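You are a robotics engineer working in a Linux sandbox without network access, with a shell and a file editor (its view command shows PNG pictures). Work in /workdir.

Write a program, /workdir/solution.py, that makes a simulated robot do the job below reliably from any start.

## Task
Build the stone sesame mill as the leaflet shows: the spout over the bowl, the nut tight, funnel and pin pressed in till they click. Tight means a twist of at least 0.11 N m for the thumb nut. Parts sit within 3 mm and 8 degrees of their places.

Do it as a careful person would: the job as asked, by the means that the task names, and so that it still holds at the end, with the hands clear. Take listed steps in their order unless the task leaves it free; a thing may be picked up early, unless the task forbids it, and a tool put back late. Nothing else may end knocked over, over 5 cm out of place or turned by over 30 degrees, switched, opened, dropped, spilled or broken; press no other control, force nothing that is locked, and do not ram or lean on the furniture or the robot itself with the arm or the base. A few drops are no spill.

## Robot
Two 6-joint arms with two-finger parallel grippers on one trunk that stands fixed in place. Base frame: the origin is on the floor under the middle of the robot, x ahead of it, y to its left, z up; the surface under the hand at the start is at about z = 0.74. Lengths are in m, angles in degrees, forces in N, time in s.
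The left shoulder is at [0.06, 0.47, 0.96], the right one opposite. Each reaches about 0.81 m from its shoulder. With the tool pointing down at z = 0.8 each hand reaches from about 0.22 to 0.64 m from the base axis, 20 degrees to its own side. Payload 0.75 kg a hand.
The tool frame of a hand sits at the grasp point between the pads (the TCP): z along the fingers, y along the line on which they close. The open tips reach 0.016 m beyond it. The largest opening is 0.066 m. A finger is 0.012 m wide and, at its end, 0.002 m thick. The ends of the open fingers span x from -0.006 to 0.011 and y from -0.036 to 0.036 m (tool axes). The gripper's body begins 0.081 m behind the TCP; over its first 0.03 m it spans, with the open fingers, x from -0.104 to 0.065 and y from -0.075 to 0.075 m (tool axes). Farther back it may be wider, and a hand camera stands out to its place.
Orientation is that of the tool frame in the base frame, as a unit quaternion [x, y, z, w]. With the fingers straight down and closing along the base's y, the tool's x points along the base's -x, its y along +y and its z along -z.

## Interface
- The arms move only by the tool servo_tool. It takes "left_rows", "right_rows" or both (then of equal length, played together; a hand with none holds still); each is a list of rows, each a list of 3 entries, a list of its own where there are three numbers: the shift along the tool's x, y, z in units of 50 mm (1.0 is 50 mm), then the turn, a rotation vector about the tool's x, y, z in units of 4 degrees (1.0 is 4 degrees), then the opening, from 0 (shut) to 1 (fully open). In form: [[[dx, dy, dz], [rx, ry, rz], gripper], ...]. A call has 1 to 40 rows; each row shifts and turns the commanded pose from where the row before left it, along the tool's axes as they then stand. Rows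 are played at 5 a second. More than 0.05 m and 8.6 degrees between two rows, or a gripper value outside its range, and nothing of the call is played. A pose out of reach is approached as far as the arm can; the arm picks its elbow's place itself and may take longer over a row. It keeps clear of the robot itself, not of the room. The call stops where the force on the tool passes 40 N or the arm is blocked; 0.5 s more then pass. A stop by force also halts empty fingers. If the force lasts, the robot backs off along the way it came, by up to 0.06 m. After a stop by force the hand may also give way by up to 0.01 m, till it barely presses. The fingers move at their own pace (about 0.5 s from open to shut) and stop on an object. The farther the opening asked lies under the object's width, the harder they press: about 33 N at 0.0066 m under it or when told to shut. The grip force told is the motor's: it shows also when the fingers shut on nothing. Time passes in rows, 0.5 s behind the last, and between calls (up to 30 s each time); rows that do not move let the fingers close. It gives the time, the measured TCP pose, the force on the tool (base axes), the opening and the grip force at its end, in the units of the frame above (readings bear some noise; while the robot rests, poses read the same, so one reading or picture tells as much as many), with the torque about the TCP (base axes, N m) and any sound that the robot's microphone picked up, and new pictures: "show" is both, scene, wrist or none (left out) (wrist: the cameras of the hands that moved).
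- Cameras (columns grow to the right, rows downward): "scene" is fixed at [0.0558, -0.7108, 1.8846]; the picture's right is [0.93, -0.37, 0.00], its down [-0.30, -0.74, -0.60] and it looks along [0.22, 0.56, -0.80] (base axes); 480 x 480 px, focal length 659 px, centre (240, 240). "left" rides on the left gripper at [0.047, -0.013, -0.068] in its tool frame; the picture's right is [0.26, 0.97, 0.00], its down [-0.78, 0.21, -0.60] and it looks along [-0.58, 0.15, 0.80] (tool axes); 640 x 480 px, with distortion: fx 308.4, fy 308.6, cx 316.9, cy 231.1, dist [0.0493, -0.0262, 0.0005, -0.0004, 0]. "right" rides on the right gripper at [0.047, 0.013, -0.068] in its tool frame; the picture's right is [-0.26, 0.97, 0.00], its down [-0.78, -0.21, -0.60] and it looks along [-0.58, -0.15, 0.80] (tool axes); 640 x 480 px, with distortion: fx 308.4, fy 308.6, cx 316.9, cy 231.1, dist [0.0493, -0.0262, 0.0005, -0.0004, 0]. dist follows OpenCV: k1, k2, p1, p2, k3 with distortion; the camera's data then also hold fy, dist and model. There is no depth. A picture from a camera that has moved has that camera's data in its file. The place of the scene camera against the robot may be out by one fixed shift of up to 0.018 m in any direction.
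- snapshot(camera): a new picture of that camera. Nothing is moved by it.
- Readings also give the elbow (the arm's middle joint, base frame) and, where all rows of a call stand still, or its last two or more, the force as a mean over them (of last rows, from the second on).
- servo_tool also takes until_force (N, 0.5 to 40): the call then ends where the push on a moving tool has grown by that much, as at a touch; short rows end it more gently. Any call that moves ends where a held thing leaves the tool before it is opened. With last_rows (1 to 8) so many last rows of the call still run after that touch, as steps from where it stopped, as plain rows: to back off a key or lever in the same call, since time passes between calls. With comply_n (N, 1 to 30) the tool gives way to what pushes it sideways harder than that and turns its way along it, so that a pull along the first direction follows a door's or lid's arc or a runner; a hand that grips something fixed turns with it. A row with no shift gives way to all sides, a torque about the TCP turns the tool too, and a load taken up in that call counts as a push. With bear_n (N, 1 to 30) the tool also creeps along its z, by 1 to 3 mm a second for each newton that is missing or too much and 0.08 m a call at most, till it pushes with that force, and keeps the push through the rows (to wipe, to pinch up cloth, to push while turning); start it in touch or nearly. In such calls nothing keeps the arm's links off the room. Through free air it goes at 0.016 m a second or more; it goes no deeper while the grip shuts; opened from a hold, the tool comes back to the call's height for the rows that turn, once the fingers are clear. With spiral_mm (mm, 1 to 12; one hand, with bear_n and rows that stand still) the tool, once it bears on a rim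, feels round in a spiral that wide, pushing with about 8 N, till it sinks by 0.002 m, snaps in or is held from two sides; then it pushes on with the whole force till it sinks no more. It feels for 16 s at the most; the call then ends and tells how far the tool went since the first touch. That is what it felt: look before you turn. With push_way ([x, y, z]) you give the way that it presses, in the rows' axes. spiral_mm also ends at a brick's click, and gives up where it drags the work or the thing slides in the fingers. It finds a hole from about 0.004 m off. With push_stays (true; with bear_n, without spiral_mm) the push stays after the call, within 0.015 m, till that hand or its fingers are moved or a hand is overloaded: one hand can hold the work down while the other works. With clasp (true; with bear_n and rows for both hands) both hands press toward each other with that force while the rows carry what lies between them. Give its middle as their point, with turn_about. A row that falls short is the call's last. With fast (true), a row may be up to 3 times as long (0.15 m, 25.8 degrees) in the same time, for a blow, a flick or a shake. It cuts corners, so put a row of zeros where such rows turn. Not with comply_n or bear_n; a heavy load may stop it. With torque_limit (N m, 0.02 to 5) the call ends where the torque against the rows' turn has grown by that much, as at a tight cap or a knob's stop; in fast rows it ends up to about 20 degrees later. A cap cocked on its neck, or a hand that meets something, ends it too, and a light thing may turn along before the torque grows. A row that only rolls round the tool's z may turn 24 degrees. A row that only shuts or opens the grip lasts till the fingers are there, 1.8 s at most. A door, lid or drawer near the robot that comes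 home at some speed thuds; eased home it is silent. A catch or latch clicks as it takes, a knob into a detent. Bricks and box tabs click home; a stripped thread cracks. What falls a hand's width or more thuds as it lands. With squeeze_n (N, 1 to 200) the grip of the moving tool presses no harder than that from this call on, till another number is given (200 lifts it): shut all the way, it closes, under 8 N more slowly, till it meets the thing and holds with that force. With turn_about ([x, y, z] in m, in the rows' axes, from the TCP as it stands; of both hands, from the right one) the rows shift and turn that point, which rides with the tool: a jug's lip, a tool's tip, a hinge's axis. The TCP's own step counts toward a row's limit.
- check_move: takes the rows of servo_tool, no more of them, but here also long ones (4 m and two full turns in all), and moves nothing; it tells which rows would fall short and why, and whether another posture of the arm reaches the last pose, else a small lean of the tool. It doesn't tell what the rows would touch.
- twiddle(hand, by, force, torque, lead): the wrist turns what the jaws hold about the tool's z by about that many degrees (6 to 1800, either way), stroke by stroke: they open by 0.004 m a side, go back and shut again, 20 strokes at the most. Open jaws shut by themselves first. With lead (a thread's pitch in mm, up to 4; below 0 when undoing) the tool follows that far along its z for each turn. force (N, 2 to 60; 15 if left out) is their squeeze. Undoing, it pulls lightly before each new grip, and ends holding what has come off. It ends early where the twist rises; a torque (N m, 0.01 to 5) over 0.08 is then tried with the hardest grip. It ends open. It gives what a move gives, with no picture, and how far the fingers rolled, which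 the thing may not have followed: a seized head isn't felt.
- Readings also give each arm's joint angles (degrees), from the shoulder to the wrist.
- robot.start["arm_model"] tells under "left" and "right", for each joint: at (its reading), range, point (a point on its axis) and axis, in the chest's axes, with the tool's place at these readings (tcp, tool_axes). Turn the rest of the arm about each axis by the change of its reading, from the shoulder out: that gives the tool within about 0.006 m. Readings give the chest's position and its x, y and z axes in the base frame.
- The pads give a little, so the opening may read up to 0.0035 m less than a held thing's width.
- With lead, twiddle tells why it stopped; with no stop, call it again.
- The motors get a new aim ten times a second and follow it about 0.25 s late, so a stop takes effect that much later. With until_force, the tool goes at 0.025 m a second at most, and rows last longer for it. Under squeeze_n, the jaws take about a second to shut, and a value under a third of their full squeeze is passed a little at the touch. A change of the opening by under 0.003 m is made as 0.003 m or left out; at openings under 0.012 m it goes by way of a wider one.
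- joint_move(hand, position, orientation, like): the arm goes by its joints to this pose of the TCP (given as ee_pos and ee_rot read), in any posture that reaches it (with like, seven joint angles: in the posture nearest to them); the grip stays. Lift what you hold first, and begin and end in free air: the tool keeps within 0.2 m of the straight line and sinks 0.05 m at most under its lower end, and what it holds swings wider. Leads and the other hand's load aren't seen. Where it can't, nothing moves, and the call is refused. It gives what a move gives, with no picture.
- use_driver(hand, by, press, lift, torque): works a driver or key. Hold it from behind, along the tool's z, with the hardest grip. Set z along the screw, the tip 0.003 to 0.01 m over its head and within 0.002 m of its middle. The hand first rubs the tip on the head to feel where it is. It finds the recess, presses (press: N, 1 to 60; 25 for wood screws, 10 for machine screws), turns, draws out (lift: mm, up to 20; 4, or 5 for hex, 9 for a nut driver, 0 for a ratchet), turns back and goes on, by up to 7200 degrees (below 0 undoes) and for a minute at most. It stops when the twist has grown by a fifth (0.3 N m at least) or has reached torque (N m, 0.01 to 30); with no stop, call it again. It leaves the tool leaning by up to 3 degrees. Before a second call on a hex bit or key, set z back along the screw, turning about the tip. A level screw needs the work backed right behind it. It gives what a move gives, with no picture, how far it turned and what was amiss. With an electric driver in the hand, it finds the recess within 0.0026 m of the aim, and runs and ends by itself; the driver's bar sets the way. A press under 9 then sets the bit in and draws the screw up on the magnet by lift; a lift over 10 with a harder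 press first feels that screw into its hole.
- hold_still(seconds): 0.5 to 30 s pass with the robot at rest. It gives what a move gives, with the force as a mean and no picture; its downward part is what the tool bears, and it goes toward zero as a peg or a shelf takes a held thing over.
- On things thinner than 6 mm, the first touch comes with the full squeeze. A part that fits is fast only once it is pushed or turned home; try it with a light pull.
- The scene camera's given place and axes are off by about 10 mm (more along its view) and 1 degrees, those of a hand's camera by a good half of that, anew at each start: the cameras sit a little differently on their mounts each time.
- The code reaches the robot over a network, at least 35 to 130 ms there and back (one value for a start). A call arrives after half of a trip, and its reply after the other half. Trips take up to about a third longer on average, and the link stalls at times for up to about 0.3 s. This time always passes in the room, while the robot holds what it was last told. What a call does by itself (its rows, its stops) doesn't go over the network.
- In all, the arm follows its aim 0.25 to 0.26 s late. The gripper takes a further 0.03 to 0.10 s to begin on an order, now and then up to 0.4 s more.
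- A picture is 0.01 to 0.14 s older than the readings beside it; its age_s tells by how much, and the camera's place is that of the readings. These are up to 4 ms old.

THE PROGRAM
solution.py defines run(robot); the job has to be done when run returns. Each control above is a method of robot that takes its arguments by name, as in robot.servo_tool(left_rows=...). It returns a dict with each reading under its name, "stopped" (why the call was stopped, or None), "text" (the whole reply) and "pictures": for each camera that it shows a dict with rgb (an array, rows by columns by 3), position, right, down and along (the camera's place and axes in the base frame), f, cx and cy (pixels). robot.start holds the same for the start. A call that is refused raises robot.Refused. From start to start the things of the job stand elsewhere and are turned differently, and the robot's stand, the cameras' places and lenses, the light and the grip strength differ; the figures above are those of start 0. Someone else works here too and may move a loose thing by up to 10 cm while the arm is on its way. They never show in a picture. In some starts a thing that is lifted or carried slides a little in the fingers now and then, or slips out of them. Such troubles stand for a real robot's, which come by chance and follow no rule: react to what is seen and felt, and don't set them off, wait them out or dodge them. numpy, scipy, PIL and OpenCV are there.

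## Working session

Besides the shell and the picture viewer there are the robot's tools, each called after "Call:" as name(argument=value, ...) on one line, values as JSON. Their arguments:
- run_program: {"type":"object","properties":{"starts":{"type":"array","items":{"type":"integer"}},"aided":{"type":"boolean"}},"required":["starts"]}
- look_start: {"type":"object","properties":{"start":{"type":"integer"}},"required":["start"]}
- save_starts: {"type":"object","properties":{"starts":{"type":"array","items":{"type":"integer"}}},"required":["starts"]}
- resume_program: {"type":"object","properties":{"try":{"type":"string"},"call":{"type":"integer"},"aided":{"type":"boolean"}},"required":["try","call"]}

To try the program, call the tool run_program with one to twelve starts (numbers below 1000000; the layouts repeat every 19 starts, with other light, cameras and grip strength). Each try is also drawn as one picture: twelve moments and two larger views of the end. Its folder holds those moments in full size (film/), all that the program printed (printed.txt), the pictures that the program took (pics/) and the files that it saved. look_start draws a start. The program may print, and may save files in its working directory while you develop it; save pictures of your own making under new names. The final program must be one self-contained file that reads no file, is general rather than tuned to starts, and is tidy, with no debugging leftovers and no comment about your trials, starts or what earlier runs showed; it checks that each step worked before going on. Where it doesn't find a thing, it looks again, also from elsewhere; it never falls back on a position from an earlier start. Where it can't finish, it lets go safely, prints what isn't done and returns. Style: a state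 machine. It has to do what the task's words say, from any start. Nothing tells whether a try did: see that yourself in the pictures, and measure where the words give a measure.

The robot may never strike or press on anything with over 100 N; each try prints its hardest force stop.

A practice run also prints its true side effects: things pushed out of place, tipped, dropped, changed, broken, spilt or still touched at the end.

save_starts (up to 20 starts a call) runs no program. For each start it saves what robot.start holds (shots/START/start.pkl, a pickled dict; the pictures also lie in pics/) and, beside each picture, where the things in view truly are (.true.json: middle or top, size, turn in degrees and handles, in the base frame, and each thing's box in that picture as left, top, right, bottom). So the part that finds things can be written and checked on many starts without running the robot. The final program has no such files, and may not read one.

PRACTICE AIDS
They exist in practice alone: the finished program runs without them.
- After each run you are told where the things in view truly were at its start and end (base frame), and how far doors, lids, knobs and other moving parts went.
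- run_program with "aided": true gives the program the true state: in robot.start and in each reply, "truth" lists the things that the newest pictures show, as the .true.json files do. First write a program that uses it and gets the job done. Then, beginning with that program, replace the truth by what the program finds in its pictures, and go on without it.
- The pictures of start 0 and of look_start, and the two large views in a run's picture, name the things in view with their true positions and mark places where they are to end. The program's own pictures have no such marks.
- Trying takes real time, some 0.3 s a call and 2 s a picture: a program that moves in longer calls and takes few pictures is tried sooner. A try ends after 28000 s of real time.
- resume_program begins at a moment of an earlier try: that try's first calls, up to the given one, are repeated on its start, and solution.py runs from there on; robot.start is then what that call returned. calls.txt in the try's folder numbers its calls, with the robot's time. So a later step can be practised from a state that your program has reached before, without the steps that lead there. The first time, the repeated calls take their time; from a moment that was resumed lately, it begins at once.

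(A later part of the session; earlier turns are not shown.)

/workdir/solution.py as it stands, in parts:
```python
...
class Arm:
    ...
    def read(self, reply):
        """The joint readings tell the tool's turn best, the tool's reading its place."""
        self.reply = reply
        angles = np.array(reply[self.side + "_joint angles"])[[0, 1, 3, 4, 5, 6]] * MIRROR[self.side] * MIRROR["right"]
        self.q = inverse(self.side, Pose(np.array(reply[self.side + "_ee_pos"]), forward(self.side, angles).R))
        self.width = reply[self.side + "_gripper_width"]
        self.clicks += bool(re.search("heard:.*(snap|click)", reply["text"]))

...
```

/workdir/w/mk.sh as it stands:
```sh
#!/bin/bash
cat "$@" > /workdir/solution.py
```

```bash
cd /workdir && cat src/00_head.py src/20_arm.py src/42_parts.py w/dev.py w/e6.py; cat w/tr.sh w/pl.py
```

```text
"""Builds the stone sesame mill.

Lengths are in metres and angles in degrees. Poses are in the robot's base frame
unless a name says otherwise.
"""
import copy
import itertools
import re
from collections import Counter
from contextlib import suppress
from dataclasses import dataclass, replace
from enum import Enum, auto
from functools import cached_property

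import cv2
import numpy as np
from scipy import ndimage
from scipy.linalg import block_diag
from scipy.spatial.transform import Rotation

MM = 0.001
UP = np.array([0.0, 0.0, 1.0])


class Trouble(Exception):
    """A step did not go as planned; the state machine decides what follows."""


class Stopped(Trouble):
    """The robot ended a move early."""


# ---------------------------------------------------------------- one arm

FULL_OPENING = 0.066
CAMERA_PLACE = {"left": np.array([0.0475, -0.0126, -0.0678]), "right": np.array([0.0475, 0.0126, -0.0678])}
MIRROR = {"left": np.ones(6), "right": np.array([-1, 1, 1, -1, 1, -1])}
STIFFNESS = np.array([43.0, 265.0, 227.0, 10.5, 37.0, 10.4])  # N m per radian
FRICTION = np.array([0.13, 0.65, 0.28, 0.12, 0.12, 0.10])  # how far a joint trails its aim


def camera_axes(picture):
    axes = np.array([picture["right"], picture["down"], picture["along"]]).T
    return Rotation.from_matrix(axes).as_matrix()


class Arm:
    """Moves one arm in true coordinates, making up for its soft joints and their friction.

    `errors` holds six joint offsets, the camera's shift (mm) and turn on its mount, and the shoulder's
    shift (mm). `q` is the joint vector read and `goal` the one wanted; `aim` is the one commanded,
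    which lies beyond it by the `sag` learnt so far and by the friction on each joint's `way`.
    """

    def __init__(self, robot, side):
        self.robot, self.side = robot, side
        self.errors, self.sag, self.way = np.zeros(15), np.zeros(6), np.zeros(6)
        self.opening, self.load, self.clicks, self.adrift, self.cast = FULL_OPENING, 0.0, 0, True, None
        self.read(robot.start)
        self.aim = self.goal = self.q
        picture, tool = robot.start["pictures"][side], forward(side, self.q)
        self.mount = Pose(CAMERA_PLACE[side], tool.R.T @ camera_axes(picture))
        self.picture_shift = picture["position"] - tool.place(self.mount.p)

    def read(self, reply):
        """The joint readings tell the tool's turn best, the tool's reading its place."""
        self.reply = reply
        angles = np.array(reply[self.side + "_joint angles"])[[0, 1, 3, 4, 5, 6]] * MIRROR[self.side] * MIRROR["right"]
        self.q = inverse(self.side, Pose(np.array(reply[self.side + "_ee_pos"]), forward(self.side, angles).R))
        self.width = reply[self.side + "_gripper_width"]
        self.clicks += bool(re.search("heard:.*(snap|click)", reply["text"]))

    def tool_at(self, q, errors=None):
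        errors = self.errors if errors is None else errors
        return forward(self.side, q + errors[:6]).moved(errors[12:] * MM)

    def camera_mount(self, errors=None):
        errors = self.errors if errors is None else errors
        return Pose(self.mount.p + errors[6:9] * MM, turn(errors[9:12]) @ self.mount.R)

    def joints_for(self, pose):
        return inverse(self.side, pose.moved(-self.errors[12:] * MM)) - self.errors[:6]

    @property
    def pose(self):
        return self.tool_at(self.q)

    @property
    def lag(self):
        """How far the tool is from where it is wanted."""
        return self.pose.p - self.tool_at(self.goal).p

    def snapshot(self):
        return View(self, self.robot.snapshot(camera=self.side)["pictures"][self.side])

    def between(self, start, end):
        """Joint vectors on the straight way in joint space, close enough together to be rows."""
        for count in itertools.count(1):
            postures = np.linspace(start, end, count + 1)
            poses = forward(self.side, postures)
            turns = turn_of(poses.R[:-1].swapaxes(1, 2) @ poses.R[1:])
            if np.linalg.norm(np.diff(poses.p, axis=0), axis=1).max() < 0.048 and np.linalg.norm(turns, axis=1).max() < 8.3:
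                return list(postures[1:])

    def send(self, aims, **options):
        poses = [forward(self.side, q) for q in [self.aim] + aims]
        steps = [a.inverse() @ b for a, b in zip(poses, poses[1:])]
        rows = [[(s.p / 0.05).tolist(), (turn_of(s.R) / 4).tolist(), self.opening / FULL_OPENING] for s in steps]
        self.read(self.robot.servo_tool(**{self.side + "_rows": rows}, **options))
        self.aim = self.q if self.reply["stopped"] else aims[-1]

    def play(self, aims, **options):
        """Sends joint aims as rows. Where they lead out of reach, the arm goes back the way it came."""
        aims = [q for start, end in zip([self.aim] + aims, aims) for q in self.between(start, end)]
        for first in range(0, len(aims), 40):
            start, batch = self.aim, aims[first:first + 40]
            self.send(batch, **options)
            reason = self.reply["stopped"]
            if not reason and "out of reach" in self.reply["text"]:
                reason = "out of reach"
                self.send(batch[-2::-1] + [start])
            if reason:
                self.goal, self.adrift = self.q, True
                self.learn(1.0)
                raise Stopped(f"the {self.side} arm was stopped: {reason}")

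    def give(self, q, push=0.0, twist=0.0):
        """How far the joints yield while the tool bears its load, pushes down (N) and twists about the vertical (N m)."""
        return np.degrees(jacobian(self.side, q) @ [0, 0, self.load - push, 0, 0, twist] / STIFFNESS)

    def follow(self, postures, rest=1, push=0.0, twist=0.0, **options):
        """Leads the joints through the postures, then rests for some rows."""
        aims, last = [], self.goal
        for q in postures:
            moving = np.abs(q - last) > 0.035
            self.way, last = np.where(moving, np.sign(q - last), self.way), np.where(moving, q, last)
            aims.append(q + self.sag + self.way * FRICTION + self.give(q, push, twist))
        self.goal = postures[-1]
        self.play(aims + aims[-1:] * rest, **options)

    def learn(self, share=0.8):
        """Takes a share of what the joints miss their goal by as sag; only true in free air."""
        self.sag += share * (self.aim - self.q - self.way * FRICTION - self.give(self.goal) - self.sag)

    def glide(self, pose, step=0.008, **options):
        """Moves the tool on a straight line."""
        start = self.tool_at(self.goal)
        count = int(max(np.linalg.norm(pose.p - start.p) / step, np.linalg.norm(turn_of(pose.R @ start.R.T)) / 4)) + 1
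        self.follow([self.joints_for(start.toward(pose, (k + 1) / count)) for k in range(count)], **options)

    def relax(self, pose):
        """Aims at a pose close to the present one without reversing the joints' friction."""
        self.goal = self.joints_for(pose)
        self.follow([self.goal])

    def come_down(self, pose, tolerance):
        """Lowers the tool to a pose in free air. Joints at rest stick, so the aim is corrected on the way."""
        for attempt in range(4):
            if attempt:
                self.glide(pose.moved(0.026 * UP), rest=0)
            for height in (0.014, 0.0):
                self.glide(pose.moved(height * UP), step=0.004)
                self.learn(0.55)
                st(self, 'down %.0f' % (height * 1e3))  # DEV
            if np.hypot(*self.lag[:2]) < tolerance * (1 + attempt / 4) and abs(self.lag[2]) < (1.5 + attempt / 2) * MM:
                return

    def grip(self, opening, squeeze=200.0):
        self.opening = float(np.clip(opening, 0.0, FULL_OPENING))
        self.play([self.aim] * 4, squeeze_n=squeeze)

    def anchor(self):
        """Makes the commanded pose known again after a stop has changed it."""
        pose, self.adrift = forward(self.side, self.aim), False
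        with suppress(self.robot.Refused):
            self.read(self.robot.joint_move(hand=self.side, position=pose.p.tolist(),
                                            orientation=Rotation.from_matrix(pose.R).as_quat().tolist()))
            self.sag = np.zeros(6)


# ---------------------------------------------------------------- the mill's parts

def square(side, height):
    return rectangle(-side / 2, side / 2, side / 2, height)


def board(length, width, posts=()):
    """A board with round posts on it, each given by x, y, radius and top."""
    return Shape([], [(rectangle(-length / 2, length / 2, width / 2, 7.5), UP)]
                 + [(ring(radius, top, x) + [0, y, 0], UP) for x, y, radius, top in posts],
                 [(0, 0, length / 2, width / 2, 0, 8)] + [(x, y, 0, 0, radius, top) for x, y, radius, top in posts])


FITTINGS_BOARD = board(250, 270, [(-62, 32, 12, 18), (-62, 32, 6.2, 18), (12, 32, 12, 18), (12, 32, 6.2, 18),
                                  (82, 32, 4.5, 22)])
STONE_BOARD = board(260, 270)
BASE = Shape([(0, 22), (37, 22), (33, 64.5), (31.5, 66), (6, 66), (6, 152), (4, 154), (4, 171), (3, 172), (0, 172)],
             [(rectangle(-79.5, 149.5, 74.5, 21), UP), (ring(26, 24, 110), UP)]
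             + [([(x, y, 66), (x, y, 104)], (x, y, 0)) for x in (-7, 7) for y in (-7, 7)],
             [(35, 0, 115, 75, 0, 22), (0, 0, 7, 7, 0, 104)])
BOWL = Shape([(0, 0), (21.7, 0), (29, 33.6), (28.8, 34), (26, 34), (19.5, 3), (0, 3)])
PAN = Shape([(0, 0), (62, 0), (70, 16.5), (69.8, 17), (66.5, 17), (58, 4), (19.8, 4), (19.8, 14), (0, 14)],
            [(square(14.4, 14), UP), (rectangle(72, 98, 13, 12.2)[:2], UP), (rectangle(72, 98, 13, 12.2)[2:4], UP)],
            [(82, 0, 16, 13, 0, 13)], notch=12)
BED = Shape([(0, 0), (49.7, 0), (49.7, 23), (48.7, 24), (15.1, 24), (15.1, 35.4), (14.5, 36), (0, 36)],
            [(square(14.8, 36), UP)])
RUNNER = Shape([(6.4, 0), (50, 0), (50, 26.4), (48.3, 28.1), (20, 28.1), (20, 41.4), (19.4, 42), (6.4, 42)],
               [(ring(6.2, 28.1, x, 12), UP) for x in (-36, 36)])
# The runner's two holes look alike. The dark flecks on its top tell them apart: x is toward the hole for the pin.
FLECKS = np.array([(x, y, 28.1) for x, y in [
    (20, -24), (10, 34), (28, -12), (-12, -26), (29, 22), (29, 13), (1, 30), (8, 24), (2, 38), (-4, -30), (18, 15),
    (-32, 18), (22, 26), (-26, -24), (-11, -38), (36, 13), (-22, 8), (-8, 22), (-14, 30), (-26, -7)]]) * MM
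COLLAR = Shape([(6.5, 0), (12.6, 0), (13, 0.4), (13, 11.6), (12.6, 12), (6.5, 12)])
NUT = Shape([(4.3, 0), (9, 0), (9, 4.2), (14, 4.2), (15, 5.2), (15, 14.8), (13.8, 16), (4.3, 16)])
FUNNEL = Shape([(0, 0), (4.4, 0), (5.65, 2.5), (5.65, 11.8), (8.7, 11.8), (8.7, 13.4), (16.55, 31.4), (16.7, 43.7), (0, 43.7)],
               [(ring(15.6, 43.7), UP)])
PIN = Shape([(0, 0), (4.6, 0), (5.8, 1.5), (5.8, 12), (9, 12), (9, 16), (5, 16), (5, 53), (3, 56), (0, 56)])
GRIP = Shape([(0, 0), (9.7, 0), (11.2, 21), (11, 41.8), (7.8, 46), (0, 46)])


@dataclass(frozen=True, eq=False)
class Kind:
    """What is known of a thing beforehand.

    `tone` is the mean and spread of its log red/green, green/blue and brightness against the table's;
    its axis rests at one of `tilts` on flat ground and about one of `props` where it leans on something;
    `period` is the turn that leaves it looking alike.
    """
    name: str
    shape: Shape
    tone: tuple
    tilts: tuple = (0,)
    props: tuple = ()
    period: int = 0


TABLE_TOP = 0.74
TABLE_TONE = ((0.0, 0.0, -0.05), (0.03, 0.03, 0.25))
WOOD_TONE = ((0.18, 0.14, -0.42), (0.04, 0.04, 0.2))
STONE_TONE = ((0.03, 0.03, -0.2), (0.025, 0.025, 0.3))

base = Kind("base", BASE, ((0.01, -0.04, -0.68), (0.03, 0.03, 0.25)), period=360)
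fittings_board = Kind("fittings board", FITTINGS_BOARD, WOOD_TONE, period=360)
stone_board = Kind("millstone board", STONE_BOARD, WOOD_TONE, period=180)
bowl = Kind("bowl", BOWL, ((-0.02, 0.02, -0.05), (0.03, 0.03, 0.4)), (0,), (16,))
pan = Kind("catch pan", PAN, ((0.43, 0.23, -0.65), (0.11, 0.11, 0.4)), (0,), (5,), 360)
bed = Kind("furrowed stone", BED, STONE_TONE, (0,), (7,), 90)
runner = Kind("runner stone", RUNNER, STONE_TONE, (0,), (7,), 360)
collar = Kind("brass collar", COLLAR, ((0.27, 0.9, -0.75), (0.1, 0.3, 0.5)), (0, 90), (25, 48))
nut = Kind("thumb nut", NUT, ((0.0, -0.03, -0.8), (0.035, 0.035, 0.35)), (0, 180), (22, 45, 90))
funnel = Kind("funnel", FUNNEL, ((0.57, 0.58, -0.85), (0.22, 0.2, 0.65)), (71, 0, 180), (55, 71))
pin = Kind("handle pin", PIN, ((0.06, 0.04, -0.3), (0.05, 0.05, 0.5)), (96, 0), (80, 96))
grip = Kind("wooden grip", GRIP, ((0.38, 0.41, -0.4), (0.055, 0.08, 0.35)), (0, 90), (80,))

FIXED = (base, fittings_board, stone_board)
LOOSE = (pan, runner, bed, bowl, funnel, grip, collar, nut, pin)


import pickle, time, os, json
np.set_printoptions(precision=4, suppress=True, linewidth=170)
def plog(*a):
    with open('log.txt','a') as f: print(*a,file=f)
TRUTH={}
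class Tap:
    "counts calls and keeps the truth"
    def __init__(s,robot):
        s.r=robot; s.start=robot.start; s.Refused=robot.Refused; s.n=0; s.note(robot.start); s.pics=[]
    def note(s,rep):
        for t in rep.get('truth',[]) or []: TRUTH[t['name']]=t
    def __getattr__(s,name):
        f=getattr(s.r,name)
        def call(**kw):
            if s.n>1500: raise RuntimeError('too many calls')
            rep=f(**kw); s.n+=1; s.note(rep)
            t=rep.get('text','')
            odd=[l for l in t.split('\n') if not l.startswith(('left_','right_','chest','time','taken')) and 'joints allow' not in l and 'stops so far' not in l]
            if odd or rep.get('stopped'): plog('   call',s.n,name,odd or rep.get('stopped'))
            return rep
        return call
def strip(arm):
    a=object.__new__(Arm); a.__dict__.update({k:v for k,v in arm.__dict__.items() if k not in('robot','reply')}); return a
def dumpviews(name,arms,views,**extra):
    A={a.side:{k:v for k,v in a.__dict__.items() if k not in('robot','reply','mount')}|{'mount':(a.mount.p,a.mount.R)} for a in arms}
    V=[dict(side=v.arm.side,K=v.K,rgb=cv2.imencode('.png',v.rgb)[1],q=v.q,width=v.width) for v in views]
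    pickle.dump(dict(arms=A,views=V,truth=dict(TRUTH),**extra),open(name,'wb'))
def loadviews(name):
    D=pickle.load(open(name,'rb')); arms={}
    for s,d in D['arms'].items():
        a=object.__new__(Arm); a.load=0; a.__dict__.update(d); a.mount=Pose(*d['mount']); arms[s]=a
    V=[]
    for d in D['views']:
        v=object.__new__(View); v.arm=arms[d['side']]; v.K=d['K']; v.rgb=cv2.imdecode(d['rgb'],1); v.q=d['q']; v.width=d['width']; V.append(v)
    return arms,V,D

T0=time.time(); KEEP=[]; HERE='/workdir/w/'
TN={bowl:'sesame bowl',pan:'catch pan',bed:'furrowed millstone',runner:'runner stone',collar:'brass collar',nut:'thumb nut',funnel:'copper funnel',pin:'handle pin',grip:'wooden grip'}
KINDS={k.name:k for k in FIXED+LOOSE}
def st(arm,tag): plog('     ',tag,'lag',(arm.lag*1e3).round(1),'dq',(arm.q-arm.goal).round(2),'F',arm.reply[arm.side+'_force'],'M',arm.reply[arm.side+'_moment'],'w %.1f'%(arm.width*1e3),'n',arm.robot.n)
def truth_rel(W,kinds):
    if 'truth' not in W.robot.start: return
    W.robot.snapshot(camera='scene')
    if 'mill base' not in TRUTH: plog('   no base in truth'); return
    b=TRUTH['mill base']; B=upright(np.array(b['centre'])-about_z(b['yaw'])[:,0]*.035-[0,0,.086],b['yaw'])
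    plog('   TRUTH base',b['centre'],b['yaw'],b['tilt'],*['| %s %s yaw %.0f tilt %d'%(n,(B.local(t['centre'])*1e3).round(0),wrapped(t['yaw']-b['yaw']),t['tilt']) for n,t in TRUTH.items() if n in [TN[k] for k in kinds]])
class Pk(pickle.Pickler):
    def persistent_id(s,o):
        if isinstance(o,Kind): return ('kind',o.name)
        if isinstance(o,Tap): return ('robot',)
        if isinstance(o,type) and o.__name__ in ('Pose','Arm','Scene','Planner','Move','Builder','View','Fit'): return ('class',o.__name__)
class Un(pickle.Unpickler):
    robot=None
    def persistent_load(s,i): return KINDS[i[1]] if i[0]=='kind' else s.robot if i[0]=='robot' else globals()[i[1]]
def light(W):
    for a in W.arms: a.reply={k:v for k,v in a.reply.items() if k!='pictures'}
def checkpoint(W,state):
    if state.name in ('CHOOSE','TIGHTEN','ENTER','PRESS','FINISH','RECOVER','PLAN'):
        light(W); os.makedirs('ck',exist_ok=True)
        import gzip
        with gzip.open('ck/%d_%s_%s.pkl'%(W.robot.n,state.name,W.kind.name.split()[0] if W.kind else ''),'wb',1) as f:
            spots=W.scene.spots; W.scene.spots=None; Pk(f).dump((W,state.name,W.robot.n)); W.scene.spots=spots
def restore(path,robot=None):
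    import gzip
    u=Un(gzip.open(path,'rb')); u.robot=robot; W,name,n=u.load(); W.scene.spots=area_spots(CELL,TABLE_TOP)
    if robot: robot.n=n
    if not hasattr(W,'arm'): W.arm=W.move.arm if W.move else W.arms[0]; W.tight=False; W.planner.whim=0; W.planner.random=np.random.default_rng(0)
    return W,State[name]
def dumpkeep(W):
    views=list({id(v):v for _,_,vs in KEEP for v in vs}.values())
    dumpviews('v.pkl',W.arms,views,keep=[(k.name,(p.p,p.R),[[id(x) for x in views].index(id(v)) for v in vs]) for k,p,vs in KEEP])
def sideviews(W):
    kind,arm=W.kind,W.move.arm
    if kind not in (nut,funnel,pin,grip): return
    ob=W.partner(arm); sg=1 if ob.side=='right' else -1; vs=[]; part=arm.pose@W.move.held; W.scene.poses[kind]=part
    for tl in W.planner.vantages(ob,part.p,.2,[(10*sg,45),(-35*sg,45)]):
        W.go(ob,ob.joints_for(tl)); vs.append(ob.snapshot())
    W.park(ob); plog('   expected off',((part.p-W.move.goal.p)*1e3).round(1))
    W.refit(kind,vs,freedom(1.5,1.5,1,1),1); W.refit(SEATS[kind].on,vs,freedom(1,1,.2,.5),1)
def devrun(robot):
    robot=Tap(robot); path=open(HERE+'resume.txt').read().strip()
    W,state=restore(path,robot) if path else (Builder(robot),State.SURVEY)
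    try: W.run(state)
    finally: dumpkeep(W)
def dev_overtighten(W,arm,run,pose):
    plog('   ',arm.reply['text'][:600].replace('\n',' / '))
    W.robot.snapshot(camera=arm.side); plog('   ',TRUTH.get('thumb nut'))
run=devrun
#!/bin/bash
# troubles of a run, with the state in which each came
for d in runs/$1_start*; do echo "== $d $(grep -c '' $d/log.txt) lines; last: $(grep -E '^[A-Z_]+ ' $d/log.txt | tail -1)"; awk '/^[A-Z_]+ .*n [0-9]+ t/{s=$0} /^TROUBLE/{print "   " s " :: " substr($0,9,110)}' $d/log.txt | head -${2:-8}; [ -s $d/printed.txt ] && head -c 600 $d/printed.txt; done
exec(open('w/L.py').read())
GT=pickle.load(open('w/gt.pkl','rb'))
for s in map(int,sys.argv[1:]):
    arms,V,D=loadviews(SV[s]); V=V[:18]; arms=[arms['left'],arms['right']]
    for a in arms: a.cast=colour_cast([v for v in V if v.arm is a])
    sc=Scene(); F=Finder(V,{}); sc.map_table(F.mosaic(.74,CELL))
    for k in FIXED+LOOSE:
        sc.poses[k]=squared(k,Pose(*GT[s][next(n for n in GT[s] if globals()[n] is k.shape)]))
    sc.map_clutter(D['points']); P=Planner(arms,sc); t0=time.time(); line=''
    for k,seat in SEATS.items():
        goal=sc.poses[seat.on]@upright([seat.x*MM,0,seat.z*MM]); m=P.move(k,goal)
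        if m is None: line+=' | %s NONE(%.1f,%.1f)'%(k.name[:8],P.options(k,sc.poses[k]).max(),P.options(k,goal).max())
        else:
            q=m.arm.joints_for((m.goal@m.grasp).moved(UP*P.rise(k,m.goal)))
            line+=' | %s %.1f%s%s l%.0f b%.0f'%(k.name.split()[-1][:4],m.worth,m.arm.side[0].upper(),'' if m.to_seat else ' VIA',angle_between(m.grasp.axis,-UP),q[2])
        sc.poses[k]=goal
        if k is nut:
            a,run=P.stroke(k); line+=' stroke %s %d l%.0f b%.0f'%(a.side[0],10*len(run.p)-10,angle_between(run.axis[0],-UP),a.joints_for(goal@run)[:,2].min())
    print(s,'%.0fs'%(time.time()-t0),[round(np.hypot(*(sc.poses[base].p-SHOULDER[x])[:2]),2) for x in SHOULDER],line,flush=True)
```

```bash
cd /workdir && : > w/resume.txt && w/mk.sh src/*.py w/dev.py w/e6.py && python -c "import ast;ast.parse(open('solution.py').read())"
```

```text
(no output)
```

Call:
run_program(starts=[0,1,2,3,5,6,7,8,11,12], aided=true)

```text
start 0: the program ran to its end; ended at 1731 s after 738 calls; force stops 0; side effects: none; picture: runs/028_start0/film.png
truly, at the start (base frame, m): mill base middle [0.434, 0.054, 0.826], turned 173.0 degrees; sesame bowl middle [0.37, -0.089, 0.765], turned 14.0 degrees; catch pan middle [0.354, 0.315, 0.756], turned -83.0 degrees; furrowed millstone middle [0.513, 0.457, 0.765], turned -128.0 degrees; runner stone middle [0.54, 0.243, 0.769], turned 79.0 degrees; brass collar middle [0.296, -0.296, 0.754], turned 95.0 degrees; wooden grip middle [0.439, -0.284, 0.771], turned -93.0 degrees; thumb nut middle [0.466, -0.376, 0.748], turned 66.0 degrees; copper funnel middle [0.613, -0.073, 0.752], turned -142.0 degrees; handle pin middle [0.461, -0.153, 0.756], turned 61.0 degrees; mill fittings board middle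 [0.414, -0.2, 0.751], turned -93.0 degrees; millstone board middle [0.436, 0.315, 0.744], turned -89.0 degrees; sesame mill leaflet middle [0.75, 0.043, 0.873], turned -91.0 degrees
truly, at the end (base frame, m): mill base middle [0.433, 0.056, 0.826], turned 173.0 degrees; sesame bowl middle [0.359, 0.063, 0.779], turned 146.0 degrees; catch pan middle [0.454, 0.053, 0.814], turned 174.0 degrees; furrowed millstone middle [0.468, 0.052, 0.838], turned -93.0 degrees; runner stone middle [0.468, 0.051, 0.865], turned 174.0 degrees; brass collar middle [0.468, 0.051, 0.892], turned 44.0 degrees; wooden grip middle [0.44, -0.284, 0.771], turned -93.0 degrees; thumb nut middle [0.468, 0.052, 0.907], turned 147.0 degrees; copper funnel middle [0.613, -0.073, 0.752], turned -142.0 degrees; handle pin middle [0.459, -0.152, 0.756], turned 131.0 degrees; millstone board middle [0.436, 0.315, 0.744], turned -89.0 degrees; mill fittings board middle [0.414, -0.2, 0.751], turned -93.0 degrees; blue tea bowl middle [0.423, -0.638, 0.763], turned -90.0 degrees

start 1: the program ran to its end; ended at 1285 s after 637 calls; force stops 0; side effects: none; picture: runs/028_start1/film.png
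truly, at the start (base frame, m): mill base middle [0.512, -0.094, 0.826], turned -96.0 degrees; sesame bowl middle [0.583, -0.271, 0.765], turned 120.0 degrees; catch pan middle [0.413, 0.204, 0.756], turned 107.0 degrees; furrowed millstone middle [0.615, 0.358, 0.765], turned -82.0 degrees; runner stone middle [0.566, 0.158, 0.769], turned -86.0 degrees; brass collar middle [0.521, -0.591, 0.746], turned -111.0 degrees; wooden grip middle [0.489, -0.429, 0.771], turned 10.0 degrees; thumb nut middle [0.399, -0.543, 0.748], turned 174.0 degrees; copper funnel middle [0.499, -0.276, 0.76], turned 89.0 degrees; handle pin middle [0.535, -0.377, 0.776], turned -90.0 degrees; millstone board middle [0.486, 0.214, 0.744], turned -86.0 degrees; mill fittings board middle [0.505, -0.365, 0.751], turned -90.0 degrees
truly, at the end (base frame, m): mill base middle [0.512, -0.094, 0.826], turned -96.0 degrees; sesame bowl middle [0.502, -0.169, 0.779], turned -118.0 degrees; catch pan middle [0.513, -0.073, 0.814], turned -99.0 degrees; furrowed millstone middle [0.516, -0.059, 0.838], turned 176.0 degrees; runner stone middle [0.515, -0.059, 0.865], turned -96.0 degrees; brass collar middle [0.516, -0.059, 0.892], turned 24.0 degrees; wooden grip middle [0.512, -0.094, 0.899], turned 9.0 degrees; thumb nut middle [0.516, -0.059, 0.907], turned -49.0 degrees; copper funnel middle [0.519, -0.023, 0.882], turned 178.0 degrees; handle pin middle [0.512, -0.094, 0.888], turned -80.0 degrees; mill fittings board middle [0.505, -0.365, 0.751], turned -90.0 degrees; millstone board middle [0.486, 0.214, 0.744], turned -86.0 degrees

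start 2: the program ran to its end; ended at 1350 s after 645 calls; force stops 0; side effects: none; picture: runs/028_start2/film.png
truly, at the start (base frame, m): mill base middle [0.523, 0.019, 0.826], turned -94.0 degrees; sesame bowl middle [0.388, 0.13, 0.757], turned -83.0 degrees; catch pan middle [0.439, 0.331, 0.756], turned -91.0 degrees; furrowed millstone middle [0.609, 0.409, 0.766], turned -156.0 degrees; runner stone middle [0.566, 0.256, 0.769], turned -91.0 degrees; brass collar middle [0.365, -0.326, 0.754], turned -173.0 degrees; wooden grip middle [0.465, -0.35, 0.771], turned -155.0 degrees; thumb nut middle [0.348, 0.015, 0.748], turned -62.0 degrees; copper funnel middle [0.577, -0.159, 0.76], turned 136.0 degrees; handle pin middle [0.477, -0.297, 0.756], turned -136.0 degrees; millstone board middle [0.491, 0.319, 0.744], turned -91.0 degrees; mill fittings board middle [0.496, -0.274, 0.751], turned -89.0 degrees
truly, at the end (base frame, m): mill base middle [0.523, 0.019, 0.826], turned -94.0 degrees; sesame bowl middle [0.516, -0.056, 0.779], turned -138.0 degrees; catch pan middle [0.524, 0.04, 0.814], turned -93.0 degrees; furrowed millstone middle [0.525, 0.054, 0.838], turned 83.0 degrees; runner stone middle [0.525, 0.054, 0.865], turned -90.0 degrees; brass collar middle [0.525, 0.054, 0.892], turned -52.0 degrees; wooden grip middle [0.465, -0.35, 0.771], turned -155.0 degrees; thumb nut middle [0.525, 0.054, 0.907], turned -111.0 degrees; copper funnel middle [0.577, -0.159, 0.76], turned 136.0 degrees; handle pin middle [0.477, -0.297, 0.756], turned -136.0 degrees; millstone board middle [0.491, 0.319, 0.744], turned -91.0 degrees; mill fittings board middle [0.496, -0.274, 0.751], turned -89.0 degrees

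start 3: the program ran to its end; ended at 1326 s after 626 calls; force stops 0; side effects: none; picture: runs/028_start3/film.png
truly, at the start (base frame, m): mill base middle [0.42, 0.008, 0.826], turned -89.0 degrees; sesame bowl middle [0.26, 0.041, 0.757], turned -34.0 degrees; catch pan middle [0.325, 0.344, 0.756], turned -91.0 degrees; furrowed millstone middle [0.533, 0.381, 0.764], turned -166.0 degrees; runner stone middle [0.491, 0.231, 0.769], turned 93.0 degrees; brass collar middle [0.484, -0.178, 0.754], turned 14.0 degrees; wooden grip middle [0.454, -0.367, 0.771], turned 6.0 degrees; thumb nut middle [0.272, -0.042, 0.748], turned 12.0 degrees; copper funnel middle [0.27, -0.095, 0.752], turned 47.0 degrees; handle pin middle [0.379, -0.287, 0.756], turned -44.0 degrees; mill fittings board middle [0.405, -0.265, 0.751], turned -90.0 degrees; millstone board middle [0.376, 0.332, 0.744], turned -91.0 degrees; sesame mill leaflet middle [0.693, 0.034, 0.873], turned -96.0 degrees
truly, at the end (base frame, m): mill base middle [0.42, 0.008, 0.826], turned -89.0 degrees; sesame bowl middle [0.422, -0.068, 0.779], turned 30.0 degrees; catch pan middle [0.421, 0.029, 0.814], turned -88.0 degrees; furrowed millstone middle [0.42, 0.043, 0.838], turned 88.0 degrees; runner stone middle [0.42, 0.043, 0.865], turned -88.0 degrees; brass collar middle [0.42, 0.044, 0.892], turned -40.0 degrees; wooden grip middle [0.422, 0.008, 0.899], turned -8.0 degrees; thumb nut middle [0.42, 0.043, 0.907], turned -47.0 degrees; copper funnel middle [0.419, 0.079, 0.882], turned -178.0 degrees; handle pin middle [0.422, 0.008, 0.888], turned -124.0 degrees; millstone board middle [0.376, 0.332, 0.744], turned -91.0 degrees; mill fittings board middle [0.405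, -0.265, 0.751], turned -90.0 degrees

start 5: the program ran to its end; ended at 1302 s after 606 calls; force stops 0; side effects: none; picture: runs/028_start5/film.png
truly, at the start (base frame, m): mill base middle [0.499, 0.062, 0.826], turned -113.0 degrees; sesame bowl middle [0.607, -0.211, 0.761], turned -47.0 degrees; catch pan middle [0.398, 0.376, 0.756], turned -77.0 degrees; furrowed millstone middle [0.535, 0.548, 0.764], turned -127.0 degrees; runner stone middle [0.54, 0.333, 0.769], turned -77.0 degrees; brass collar middle [0.315, -0.103, 0.752], turned 95.0 degrees; wooden grip middle [0.43, -0.311, 0.771], turned -170.0 degrees; thumb nut middle [0.425, -0.374, 0.748], turned 68.0 degrees; copper funnel middle [0.296, -0.018, 0.752], turned 118.0 degrees; handle pin middle [0.434, -0.162, 0.756], turned -130.0 degrees; mill fittings board middle [0.455, -0.215, 0.751], turned -90.0 degrees; millstone board middle [0.452, 0.377, 0.744], turned -77.0 degrees
truly, at the end (base frame, m): mill base middle [0.499, 0.062, 0.826], turned -113.0 degrees; sesame bowl middle [0.468, -0.009, 0.779], turned -38.0 degrees; catch pan middle [0.507, 0.081, 0.814], turned -112.0 degrees; furrowed millstone middle [0.513, 0.094, 0.838], turned 70.0 degrees; runner stone middle [0.512, 0.095, 0.865], turned -112.0 degrees; brass collar middle [0.513, 0.094, 0.892], turned 160.0 degrees; wooden grip middle [0.43, -0.311, 0.771], turned -170.0 degrees; thumb nut middle [0.513, 0.094, 0.907], turned 43.0 degrees; copper funnel middle [0.296, -0.018, 0.752], turned 118.0 degrees; handle pin middle [0.437, -0.165, 0.756], turned -53.0 degrees; millstone board middle [0.452, 0.376, 0.744], turned -77.0 degrees; mill fittings board middle [0.455, -0.215,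 0.751], turned -90.0 degrees

start 6: the program ran to its end; ended at 2588 s after 1273 calls; force stops 5, the hardest at 50 N; side effects: none; picture: runs/028_start6/film.png
truly, at the start (base frame, m): mill base middle [0.505, -0.018, 0.826], turned -14.0 degrees; sesame bowl middle [0.504, -0.425, 0.757], turned -180.0 degrees; catch pan middle [0.43, 0.387, 0.756], turned 174.0 degrees; furrowed millstone middle [0.629, 0.439, 0.763], turned -84.0 degrees; runner stone middle [0.61, 0.264, 0.769], turned 88.0 degrees; brass collar middle [0.387, -0.438, 0.746], turned 104.0 degrees; wooden grip middle [0.472, -0.349, 0.771], turned 24.0 degrees; thumb nut middle [0.348, -0.305, 0.748], turned 76.0 degrees; copper funnel middle [0.613, -0.193, 0.76], turned 105.0 degrees; handle pin middle [0.465, -0.262, 0.756], turned 50.0 degrees; mill fittings board middle [0.505, -0.265, 0.751], turned -90.0 degrees; millstone board middle [0.513, 0.286, 0.744], turned -91.0 degrees
truly, at the end (base frame, m): mill base middle [0.505, -0.018, 0.826], turned -14.0 degrees; sesame bowl middle [0.577, -0.037, 0.779], turned -35.0 degrees; catch pan middle [0.484, -0.013, 0.814], turned -15.0 degrees; furrowed millstone middle [0.471, -0.009, 0.838], turned -107.0 degrees; runner stone middle [0.47, -0.009, 0.865], turned -14.0 degrees; brass collar middle [0.47, -0.009, 0.892], turned -104.0 degrees; wooden grip middle [0.472, -0.349, 0.771], turned 24.0 degrees; thumb nut middle [0.471, -0.009, 0.907], turned 156.0 degrees; copper funnel middle [0.435, -0.001, 0.882], turned 90.0 degrees; handle pin middle [0.503, -0.02, 0.889], turned -99.0 degrees; millstone board middle [0.513, 0.285, 0.744], turned -91.0 degrees; mill fittings board middle [0.505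, -0.265, 0.751], turned -90.0 degrees

start 7: the program ran to its end; ended at 1165 s after 556 calls; force stops 0; side effects: none; picture: runs/028_start7/film.png
truly, at the start (base frame, m): mill base middle [0.469, 0.069, 0.826], turned -92.0 degrees; sesame bowl middle [0.363, -0.228, 0.765], turned -82.0 degrees; catch pan middle [0.365, 0.318, 0.756], turned -88.0 degrees; furrowed millstone middle [0.562, 0.469, 0.766], turned -177.0 degrees; runner stone middle [0.549, 0.3, 0.769], turned -89.0 degrees; brass collar middle [0.53, -0.343, 0.752], turned 94.0 degrees; wooden grip middle [0.507, -0.296, 0.771], turned -89.0 degrees; thumb nut middle [0.398, -0.348, 0.753], turned 5.0 degrees; copper funnel middle [0.483, -0.379, 0.752], turned 119.0 degrees; handle pin middle [0.47, -0.198, 0.756], turned 73.0 degrees; mill fittings board middle [0.476, -0.215, 0.751], turned -89.0 degrees; millstone board middle [0.472, 0.36, 0.744], turned -89.0 degrees
truly, at the end (base frame, m): mill base middle [0.469, 0.069, 0.826], turned -92.0 degrees; sesame bowl middle [0.465, -0.007, 0.779], turned 33.0 degrees; catch pan middle [0.469, 0.09, 0.814], turned -92.0 degrees; furrowed millstone middle [0.47, 0.104, 0.838], turned 88.0 degrees; runner stone middle [0.469, 0.104, 0.865], turned -94.0 degrees; brass collar middle [0.47, 0.104, 0.892], turned -162.0 degrees; wooden grip middle [0.467, 0.069, 0.899], turned -88.0 degrees; thumb nut middle [0.47, 0.104, 0.907], turned 134.0 degrees; copper funnel middle [0.472, 0.14, 0.882], turned 48.0 degrees; handle pin middle [0.467, 0.068, 0.888], turned -142.0 degrees; millstone board middle [0.472, 0.36, 0.744], turned -89.0 degrees; blue tea bowl middle [0.423, -0.638, 0.763], turned -90.0 degrees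; mill fittings board middle [0.475, -0.215, 0.751], turned -89.0 degrees

start 8: the program ran to its end; ended at 1245 s after 593 calls; force stops 0; side effects: none; picture: runs/028_start8/film.png
truly, at the start (base frame, m): mill base middle [0.462, -0.03, 0.826], turned 167.0 degrees; sesame bowl middle [0.346, -0.261, 0.765], turned -137.0 degrees; catch pan middle [0.376, 0.28, 0.756], turned -82.0 degrees; runner stone middle [0.513, 0.226, 0.769], turned -82.0 degrees; brass collar middle [0.53, -0.257, 0.754], turned 71.0 degrees; wooden grip middle [0.507, -0.384, 0.771], turned 80.0 degrees; thumb nut middle [0.38, -0.353, 0.756], turned -74.0 degrees; copper funnel middle [0.344, -0.424, 0.76], turned -30.0 degrees; handle pin middle [0.46, -0.366, 0.756], turned 11.0 degrees; millstone board middle [0.429, 0.277, 0.744], turned -82.0 degrees; mill fittings board middle [0.456, -0.319, 0.751], turned -83.0 degrees
truly, at the end (base frame, m): mill base middle [0.462, -0.03, 0.826], turned 167.0 degrees; sesame bowl middle [0.389, -0.014, 0.779], turned -77.0 degrees; catch pan middle [0.483, -0.035, 0.814], turned 167.0 degrees; furrowed millstone middle [0.496, -0.037, 0.838], turned 166.0 degrees; runner stone middle [0.496, -0.038, 0.865], turned 165.0 degrees; brass collar middle [0.496, -0.038, 0.892], turned 27.0 degrees; wooden grip middle [0.462, -0.028, 0.899], turned 25.0 degrees; thumb nut middle [0.496, -0.038, 0.907], turned -141.0 degrees; copper funnel middle [0.531, -0.047, 0.882], turned 93.0 degrees; handle pin middle [0.462, -0.028, 0.888], turned -169.0 degrees; millstone board middle [0.429, 0.276, 0.744], turned -82.0 degrees; mill fittings board middle [0.456, -0.319, 0.751], turned -83.0 degrees

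start 11: the program ran to its end; ended at 1266 s after 583 calls; force stops 0; side effects: none; picture: runs/028_start11/film.png
truly, at the start (base frame, m): mill base middle [0.426, -0.008, 0.826], turned -164.0 degrees; sesame bowl middle [0.337, -0.176, 0.765], turned 47.0 degrees; catch pan middle [0.393, 0.289, 0.756], turned 104.0 degrees; furrowed millstone middle [0.579, 0.32, 0.766], turned -100.0 degrees; runner stone middle [0.542, 0.199, 0.769], turned -96.0 degrees; brass collar middle [0.559, -0.18, 0.754], turned 95.0 degrees; wooden grip middle [0.485, -0.347, 0.771], turned -90.0 degrees; thumb nut middle [0.337, -0.306, 0.756], turned 6.0 degrees; copper funnel middle [0.559, -0.376, 0.76], turned 131.0 degrees; handle pin middle [0.418, -0.224, 0.756], turned 172.0 degrees; millstone board middle [0.473, 0.269, 0.744], turned -96.0 degrees; mill fittings board middle [0.455, -0.265, 0.751], turned -90.0 degrees
truly, at the end (base frame, m): mill base middle [0.426, -0.008, 0.826], turned -164.0 degrees; sesame bowl middle [0.354, -0.029, 0.779], turned 71.0 degrees; catch pan middle [0.446, -0.002, 0.814], turned -163.0 degrees; furrowed millstone middle [0.46, 0.002, 0.838], turned -75.0 degrees; runner stone middle [0.46, 0.002, 0.865], turned -161.0 degrees; brass collar middle [0.459, 0.003, 0.892], turned 133.0 degrees; wooden grip middle [0.485, -0.347, 0.771], turned -90.0 degrees; thumb nut middle [0.459, 0.002, 0.907], turned -47.0 degrees; copper funnel middle [0.559, -0.376, 0.76], turned 131.0 degrees; handle pin middle [0.418, -0.224, 0.756], turned 172.0 degrees; millstone board middle [0.473, 0.269, 0.744], turned -96.0 degrees; mill fittings board middle [0.455, -0.265, 0.751], turned -90.0 degrees

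start 12: the program ran to its end; ended at 1199 s after 536 calls; force stops 0; side effects: none; picture: runs/028_start12/film.png
truly, at the start (base frame, m): mill base middle [0.477, 0.052, 0.826], turned -89.0 degrees; sesame bowl middle [0.324, 0.019, 0.757], turned -104.0 degrees; catch pan middle [0.4, 0.365, 0.756], turned -100.0 degrees; furrowed millstone middle [0.586, 0.396, 0.766], turned -45.0 degrees; runner stone middle [0.514, 0.271, 0.769], turned -100.0 degrees; brass collar middle [0.358, -0.391, 0.746], turned -106.0 degrees; wooden grip middle [0.456, -0.288, 0.771], turned 35.0 degrees; thumb nut middle [0.299, -0.094, 0.748], turned -122.0 degrees; copper funnel middle [0.607, -0.231, 0.756], turned -96.0 degrees; handle pin middle [0.418, -0.154, 0.756], turned 119.0 degrees; mill fittings board middle [0.455, -0.215, 0.751], turned -90.0 degrees; millstone board middle [0.45, 0.345, 0.744], turned -100.0 degrees; sesame mill leaflet middle [0.746, 0.062, 0.873], turned -83.0 degrees
truly, at the end (base frame, m): mill base middle [0.477, 0.052, 0.826], turned -89.0 degrees; sesame bowl middle [0.479, -0.021, 0.779], turned -74.0 degrees; catch pan middle [0.476, 0.074, 0.814], turned -88.0 degrees; furrowed millstone middle [0.476, 0.087, 0.838], turned 1.0 degrees; runner stone middle [0.476, 0.088, 0.865], turned -91.0 degrees; brass collar middle [0.476, 0.088, 0.892], turned 38.0 degrees; wooden grip middle [0.456, -0.288, 0.771], turned 35.0 degrees; thumb nut middle [0.476, 0.087, 0.907], turned -133.0 degrees; copper funnel middle [0.607, -0.231, 0.756], turned -96.0 degrees; handle pin middle [0.418, -0.154, 0.756], turned 119.0 degrees; millstone board middle [0.45, 0.345, 0.744], turned -100.0 degrees; blue tea bowl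 middle [0.423, -0.638, 0.763], turned -90.0 degrees; mill fittings board middle [0.455, -0.215, 0.751], turned -90.0 degrees
```

```bash
cd /workdir && w/tr.sh 028 9
```

```text
== runs/028_start0 467 lines; last: FINISH thumb nut n 736 t 1753
   TIGHTEN thumb nut n 339 t 663 :: the thumb nut isn't on the spindle
   TIGHTEN thumb nut n 446 t 985 :: the left arm was stopped: stopped in row 22 (left hand): the held thing left the tool; the commanded pose is n
   TIGHTEN thumb nut n 573 t 1373 :: the thumb nut isn't on the spindle
   TIGHTEN thumb nut n 596 t 1428 :: the thumb nut isn't on the spindle
   TIGHTEN thumb nut n 614 t 1462 :: the thumb nut isn't on the spindle
   TIGHTEN thumb nut n 632 t 1497 :: the thumb nut isn't on the spindle
   TIGHTEN thumb nut n 660 t 1565 :: the thumb nut isn't on the spindle
   TIGHTEN thumb nut n 683 t 1607 :: the thumb nut isn't on the spindle
== runs/028_start1 469 lines; last: FINISH  n 635 t 1334
   CARRY catch pan n 104 t 288 :: the left arm was stopped: stopped in row 15 (left hand): the held thing left the tool; the commanded pose is n
== runs/028_start11 404 lines; last: FINISH thumb nut n 581 t 1263
   TIGHTEN thumb nut n 316 t 627 :: the thumb nut isn't on the spindle
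   TIGHTEN thumb nut n 420 t 940 :: the thumb nut isn't on the spindle
   TIGHTEN thumb nut n 453 t 1008 :: the thumb nut isn't on the spindle
   TIGHTEN thumb nut n 471 t 1046 :: the thumb nut isn't on the spindle
   TIGHTEN thumb nut n 492 t 1083 :: the thumb nut isn't on the spindle
   TIGHTEN thumb nut n 510 t 1119 :: the thumb nut isn't on the spindle
   TIGHTEN thumb nut n 533 t 1174 :: the thumb nut isn't on the spindle
   TIGHTEN thumb nut n 562 t 1227 :: the thumb nut isn't on the spindle
== runs/028_start12 382 lines; last: FINISH thumb nut n 534 t 1197
   TIGHTEN thumb nut n 294 t 594 :: the thumb nut isn't on the spindle
   TIGHTEN thumb nut n 397 t 909 :: the thumb nut isn't on the spindle
   TIGHTEN thumb nut n 415 t 943 :: the thumb nut isn't on the spindle
   TIGHTEN thumb nut n 436 t 982 :: the thumb nut isn't on the spindle
   TIGHTEN thumb nut n 454 t 1021 :: the thumb nut isn't on the spindle
   TIGHTEN thumb nut n 472 t 1059 :: the thumb nut isn't on the spindle
   TIGHTEN thumb nut n 495 t 1108 :: the thumb nut isn't on the spindle
   TIGHTEN thumb nut n 521 t 1167 :: the thumb nut isn't on the spindle
== runs/028_start2 449 lines; last: FINISH thumb nut n 643 t 1344
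   CARRY furrowed stone n 155 t 343 :: the left arm was stopped: stopped in row 8 (left hand): the held thing left the tool; the commanded pose is no
   TIGHTEN thumb nut n 392 t 703 :: the thumb nut isn't on the spindle
   TIGHTEN thumb nut n 513 t 1079 :: the thumb nut isn't on the spindle
   TIGHTEN thumb nut n 531 t 1117 :: the thumb nut isn't on the spindle
   TIGHTEN thumb nut n 549 t 1152 :: the thumb nut isn't on the spindle
   TIGHTEN thumb nut n 570 t 1191 :: the thumb nut isn't on the spindle
   TIGHTEN thumb nut n 594 t 1233 :: the thumb nut isn't on the spindle
   TIGHTEN thumb nut n 612 t 1270 :: the thumb nut isn't on the spindle
   TIGHTEN thumb nut n 630 t 1313 :: the thumb nut isn't on the spindle
== runs/028_start3 454 lines; last: FINISH  n 624 t 1362
   TIGHTEN thumb nut n 322 t 633 :: the thumb nut isn't on the spindle
   TIGHTEN thumb nut n 425 t 965 :: the thumb nut isn't on the spindle
   PRESS handle pin n 565 t 1261 :: the handle pin isn't where it was
== runs/028_start5 425 lines; last: FINISH thumb nut n 604 t 1281
   PICK catch pan n 101 t 277 :: the left arm was stopped: stopped in row 7 (left hand): the held thing left the tool; the commanded pose is no
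   TIGHTEN thumb nut n 355 t 677 :: the thumb nut isn't on the spindle
   TIGHTEN thumb nut n 459 t 981 :: the thumb nut isn't on the spindle
   TIGHTEN thumb nut n 477 t 1017 :: the thumb nut isn't on the spindle
   TIGHTEN thumb nut n 498 t 1058 :: the thumb nut isn't on the spindle
   TIGHTEN thumb nut n 526 t 1126 :: the thumb nut isn't on the spindle
   TIGHTEN thumb nut n 544 t 1164 :: the thumb nut isn't on the spindle
   TIGHTEN thumb nut n 565 t 1202 :: the thumb nut isn't on the spindle
   TIGHTEN thumb nut n 588 t 1250 :: the thumb nut isn't on the spindle
== runs/028_start6 708 lines; last: FINISH wooden grip n 1271 t 2377
   TIGHTEN thumb nut n 344 t 674 :: the thumb nut isn't on the spindle
   TIGHTEN thumb nut n 450 t 1006 :: the thumb nut isn't on the spindle
   TIGHTEN thumb nut n 481 t 1072 :: the thumb nut isn't on the spindle
   TIGHTEN thumb nut n 499 t 1108 :: the thumb nut isn't on the spindle
   TIGHTEN thumb nut n 528 t 1165 :: the thumb nut isn't on the spindle
   TIGHTEN thumb nut n 549 t 1206 :: the thumb nut isn't on the spindle
   LOWER handle pin n 687 t 1463 :: the right arm was stopped: stopped in row 15 (right hand): the held thing left the tool; the commanded pose is
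   PRESS handle pin n 697 t 1495 :: the right arm was stopped: stopped in row 2 (right hand): the force on the tool passed its limit at 50 N (the 
   PRESS handle pin n 721 t 1541 :: the handle pin isn't where it was
== runs/028_start7 406 lines; last: FINISH  n 554 t 1209
== runs/028_start8 436 lines; last: FINISH  n 591 t 1280
   TIGHTEN thumb nut n 299 t 614 :: the thumb nut isn't on the spindle
```

```bash
cd /workdir && awk '/^TIGHTEN/{c++} c>=1&&c<=3' runs/028_start12/log.txt | grep -v "down " | cut -c1-210 | sed 's/lag.*n [0-9]*$//' | head -90
```

```text
TIGHTEN thumb nut n 294 t 594
   refit thumb nut sup 0.82 n 63 moved [1.9 1.  0.2] [ 0. -0. -0.]
   stroke left 13
      stroke 0 h 6.91 twist 0.00 squeeze 8 grip 0.0 yaw -134.0 
   refit thumb nut sup 0.79 n 92 moved [-0.2 -0.1  1. ] [ 0. -0. -0.]
      stroke 1 h 7.31 twist 0.01 squeeze 8 grip 6.2 yaw 95.0 
   refit thumb nut sup 0.78 n 93 moved [-0.   0.   0.6] [ 0. -0. -0.]
      stroke 2 h 7.14 twist 0.04 squeeze 8 grip 6.8 yaw -25.0 
   refit thumb nut sup 0.77 n 84 moved [-0.2  0.   0.5] [ 0. -0. -0.]
      stroke 3 h 6.94 twist 0.02 squeeze 8 grip 7.3 yaw -145.0 
   refit thumb nut sup 0.77 n 89 moved [-0. -0.  0.] [ 0. -0. -0.]
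      stroke 4 h 6.54 twist 0.00 squeeze 8 grip 7.6 yaw 95.0 
   refit thumb nut sup 0.74 n 90 moved [-0.2  0.   0.2] [ 0. -0. -0.]
      stroke 5 h 6.19 twist -0.03 squeeze 8 grip 4.9 yaw -25.0 
   refit thumb nut sup 0.75 n 94 moved [-0.   0.   0.1] [ 0. -0. -0.]
      stroke 6 h 5.83 twist -0.01 squeeze 8 grip 7.2 yaw -145.0 
   refit thumb nut sup 0.75 n 83 moved [-0.2  0.4  0. ] [ 0. -0. -0.]
      stroke 7 h 5.43 twist -0.01 squeeze 8 grip 5.6 yaw 95.0 
   refit thumb nut sup 0.77 n 87 moved [-0.1 -0.   0.1] [ 0. -0. -0.]
      stroke 8 h 5.06 twist 0.01 squeeze 11 grip 8.8 yaw -25.0 
   refit thumb nut sup 0.77 n 86 moved [-0.1 -0.1 -0.2] [ 0. -0. -0.]
      stroke 9 h 4.58 twist 0.03 squeeze 11 grip 9.5 yaw -145.0 
   refit thumb nut sup 0.76 n 86 moved [-0.3  0.1 -0.1] [ 0. -0. -0.]
      stroke 10 h 4.13 twist 0.03 squeeze 12 grip 9.3 yaw 95.0 
   refit thumb nut sup 0.74 n 86 moved [-0.1  0.  -0.1] [ 0. -0. -0.]
      stroke 11 h 3.66 twist 0.01 squeeze 12 grip 10.0 yaw -25.0 
   refit thumb nut sup 0.78 n 86 moved [-0.3  0.3  0.2] [ 0. -0. -0.]
      stroke 12 h 3.31 twist 0.01 squeeze 12 grip 11.3 yaw -145.0 
   refit thumb nut sup 0.77 n 85 moved [-0.2 -0.  -0.2] [ 0. -0. -0.]
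      stroke 13 h 2.80 twist -0.00 squeeze 13 grip 11.5 yaw 95.0 
   refit thumb nut sup 0.76 n 84 moved [-0.2  0.2 -0.2] [ 0. -0. -0.]
      stroke 14 h 2.30 twist -0.02 squeeze 13 grip 11.6 yaw -25.0 
   refit thumb nut sup 0.76 n 86 moved [-0.3 -0.1  0.1] [ 0. -0. -0.]
      stroke 15 h 1.91 twist 0.03 squeeze 13 grip 11.1 yaw -145.0 
   refit thumb nut sup 0.75 n 85 moved [-0.2  0.1  0.1] [ 0. -0. -0.]
      stroke 16 h 1.55 twist 0.01 squeeze 13 grip 11.4 yaw 95.0 
   refit thumb nut sup 0.76 n 90 moved [-0.1 -0.2  0.1] [ 0. -0. -0.]
      stroke 17 h 1.16 twist -0.13 squeeze 14 grip 14.6 yaw -26.0 
   refit thumb nut sup 0.77 n 87 moved [-0.2 -0.   0.1] [ 0. -0. -0.]
      stroke 18 h 0.78 twist 0.17 squeeze 14 grip 13.9 yaw -134.0 
   refit thumb nut sup 0.17 n 93 moved [-0.1 -0.1  1.2] [-0. -0.  0.]
TROUBLE the thumb nut isn't on the spindle
RECOVER thumb nut n 392 t 901
CHOOSE thumb nut n 393 t 902
LOCATE thumb nut n 393 t 902
   on seat sup 0.50 [-0.5  0.   1.1] tilt 1.6
TIGHTEN thumb nut n 397 t 909
   refit thumb nut sup 0.67 n 61 moved [ 2.2  1.1 -2. ] [-0. -0. -0.]
   stroke left 13
      stroke 0 h -0.88 twist 0.00 squeeze 8 grip 0.1 yaw -133.0 
   refit thumb nut sup 0.66 n 95 moved [0.4 0.2 1.3] [-0.1  0.  -0. ]
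      stroke 1 h -0.36 twist 0.08 squeeze 11 grip 10.6 yaw -134.0 
   refit thumb nut sup 0.16 n 77 moved [-0.1  0.2 -2.7] [-0. -0. -0.]
TROUBLE the thumb nut isn't on the spindle
RECOVER thumb nut n 410 t 936
CHOOSE thumb nut n 411 t 937
LOCATE thumb nut n 411 t 937
   on seat sup 0.50 [-0.4 -0.3  1. ] tilt 1.6
TIGHTEN thumb nut n 415 t 943
   refit thumb nut sup 0.62 n 60 moved [ 2.   1.3 -1.9] [-0. -0. -0.]
   stroke left 13
      stroke 0 h -0.90 twist 0.00 squeeze 8 grip 0.1 yaw -133.0 
   refit thumb nut sup 0.63 n 95 moved [-0.   0.2  1.2] [-0. -0. -0.]
      stroke 1 h -0.42 twist 0.10 squeeze 11 grip 10.2 yaw -134.0 
   refit thumb nut sup 0.18 n 95 moved [-0.5 -0.4  2.1] [-0. -0.  0.]
TROUBLE the thumb nut isn't on the spindle
RECOVER thumb nut n 431 t 975
CHOOSE thumb nut n 432 t 976
LOCATE thumb nut n 432 t 976
   on seat sup 0.49 [-0.5 -0.2  1.3] tilt 1.5
```

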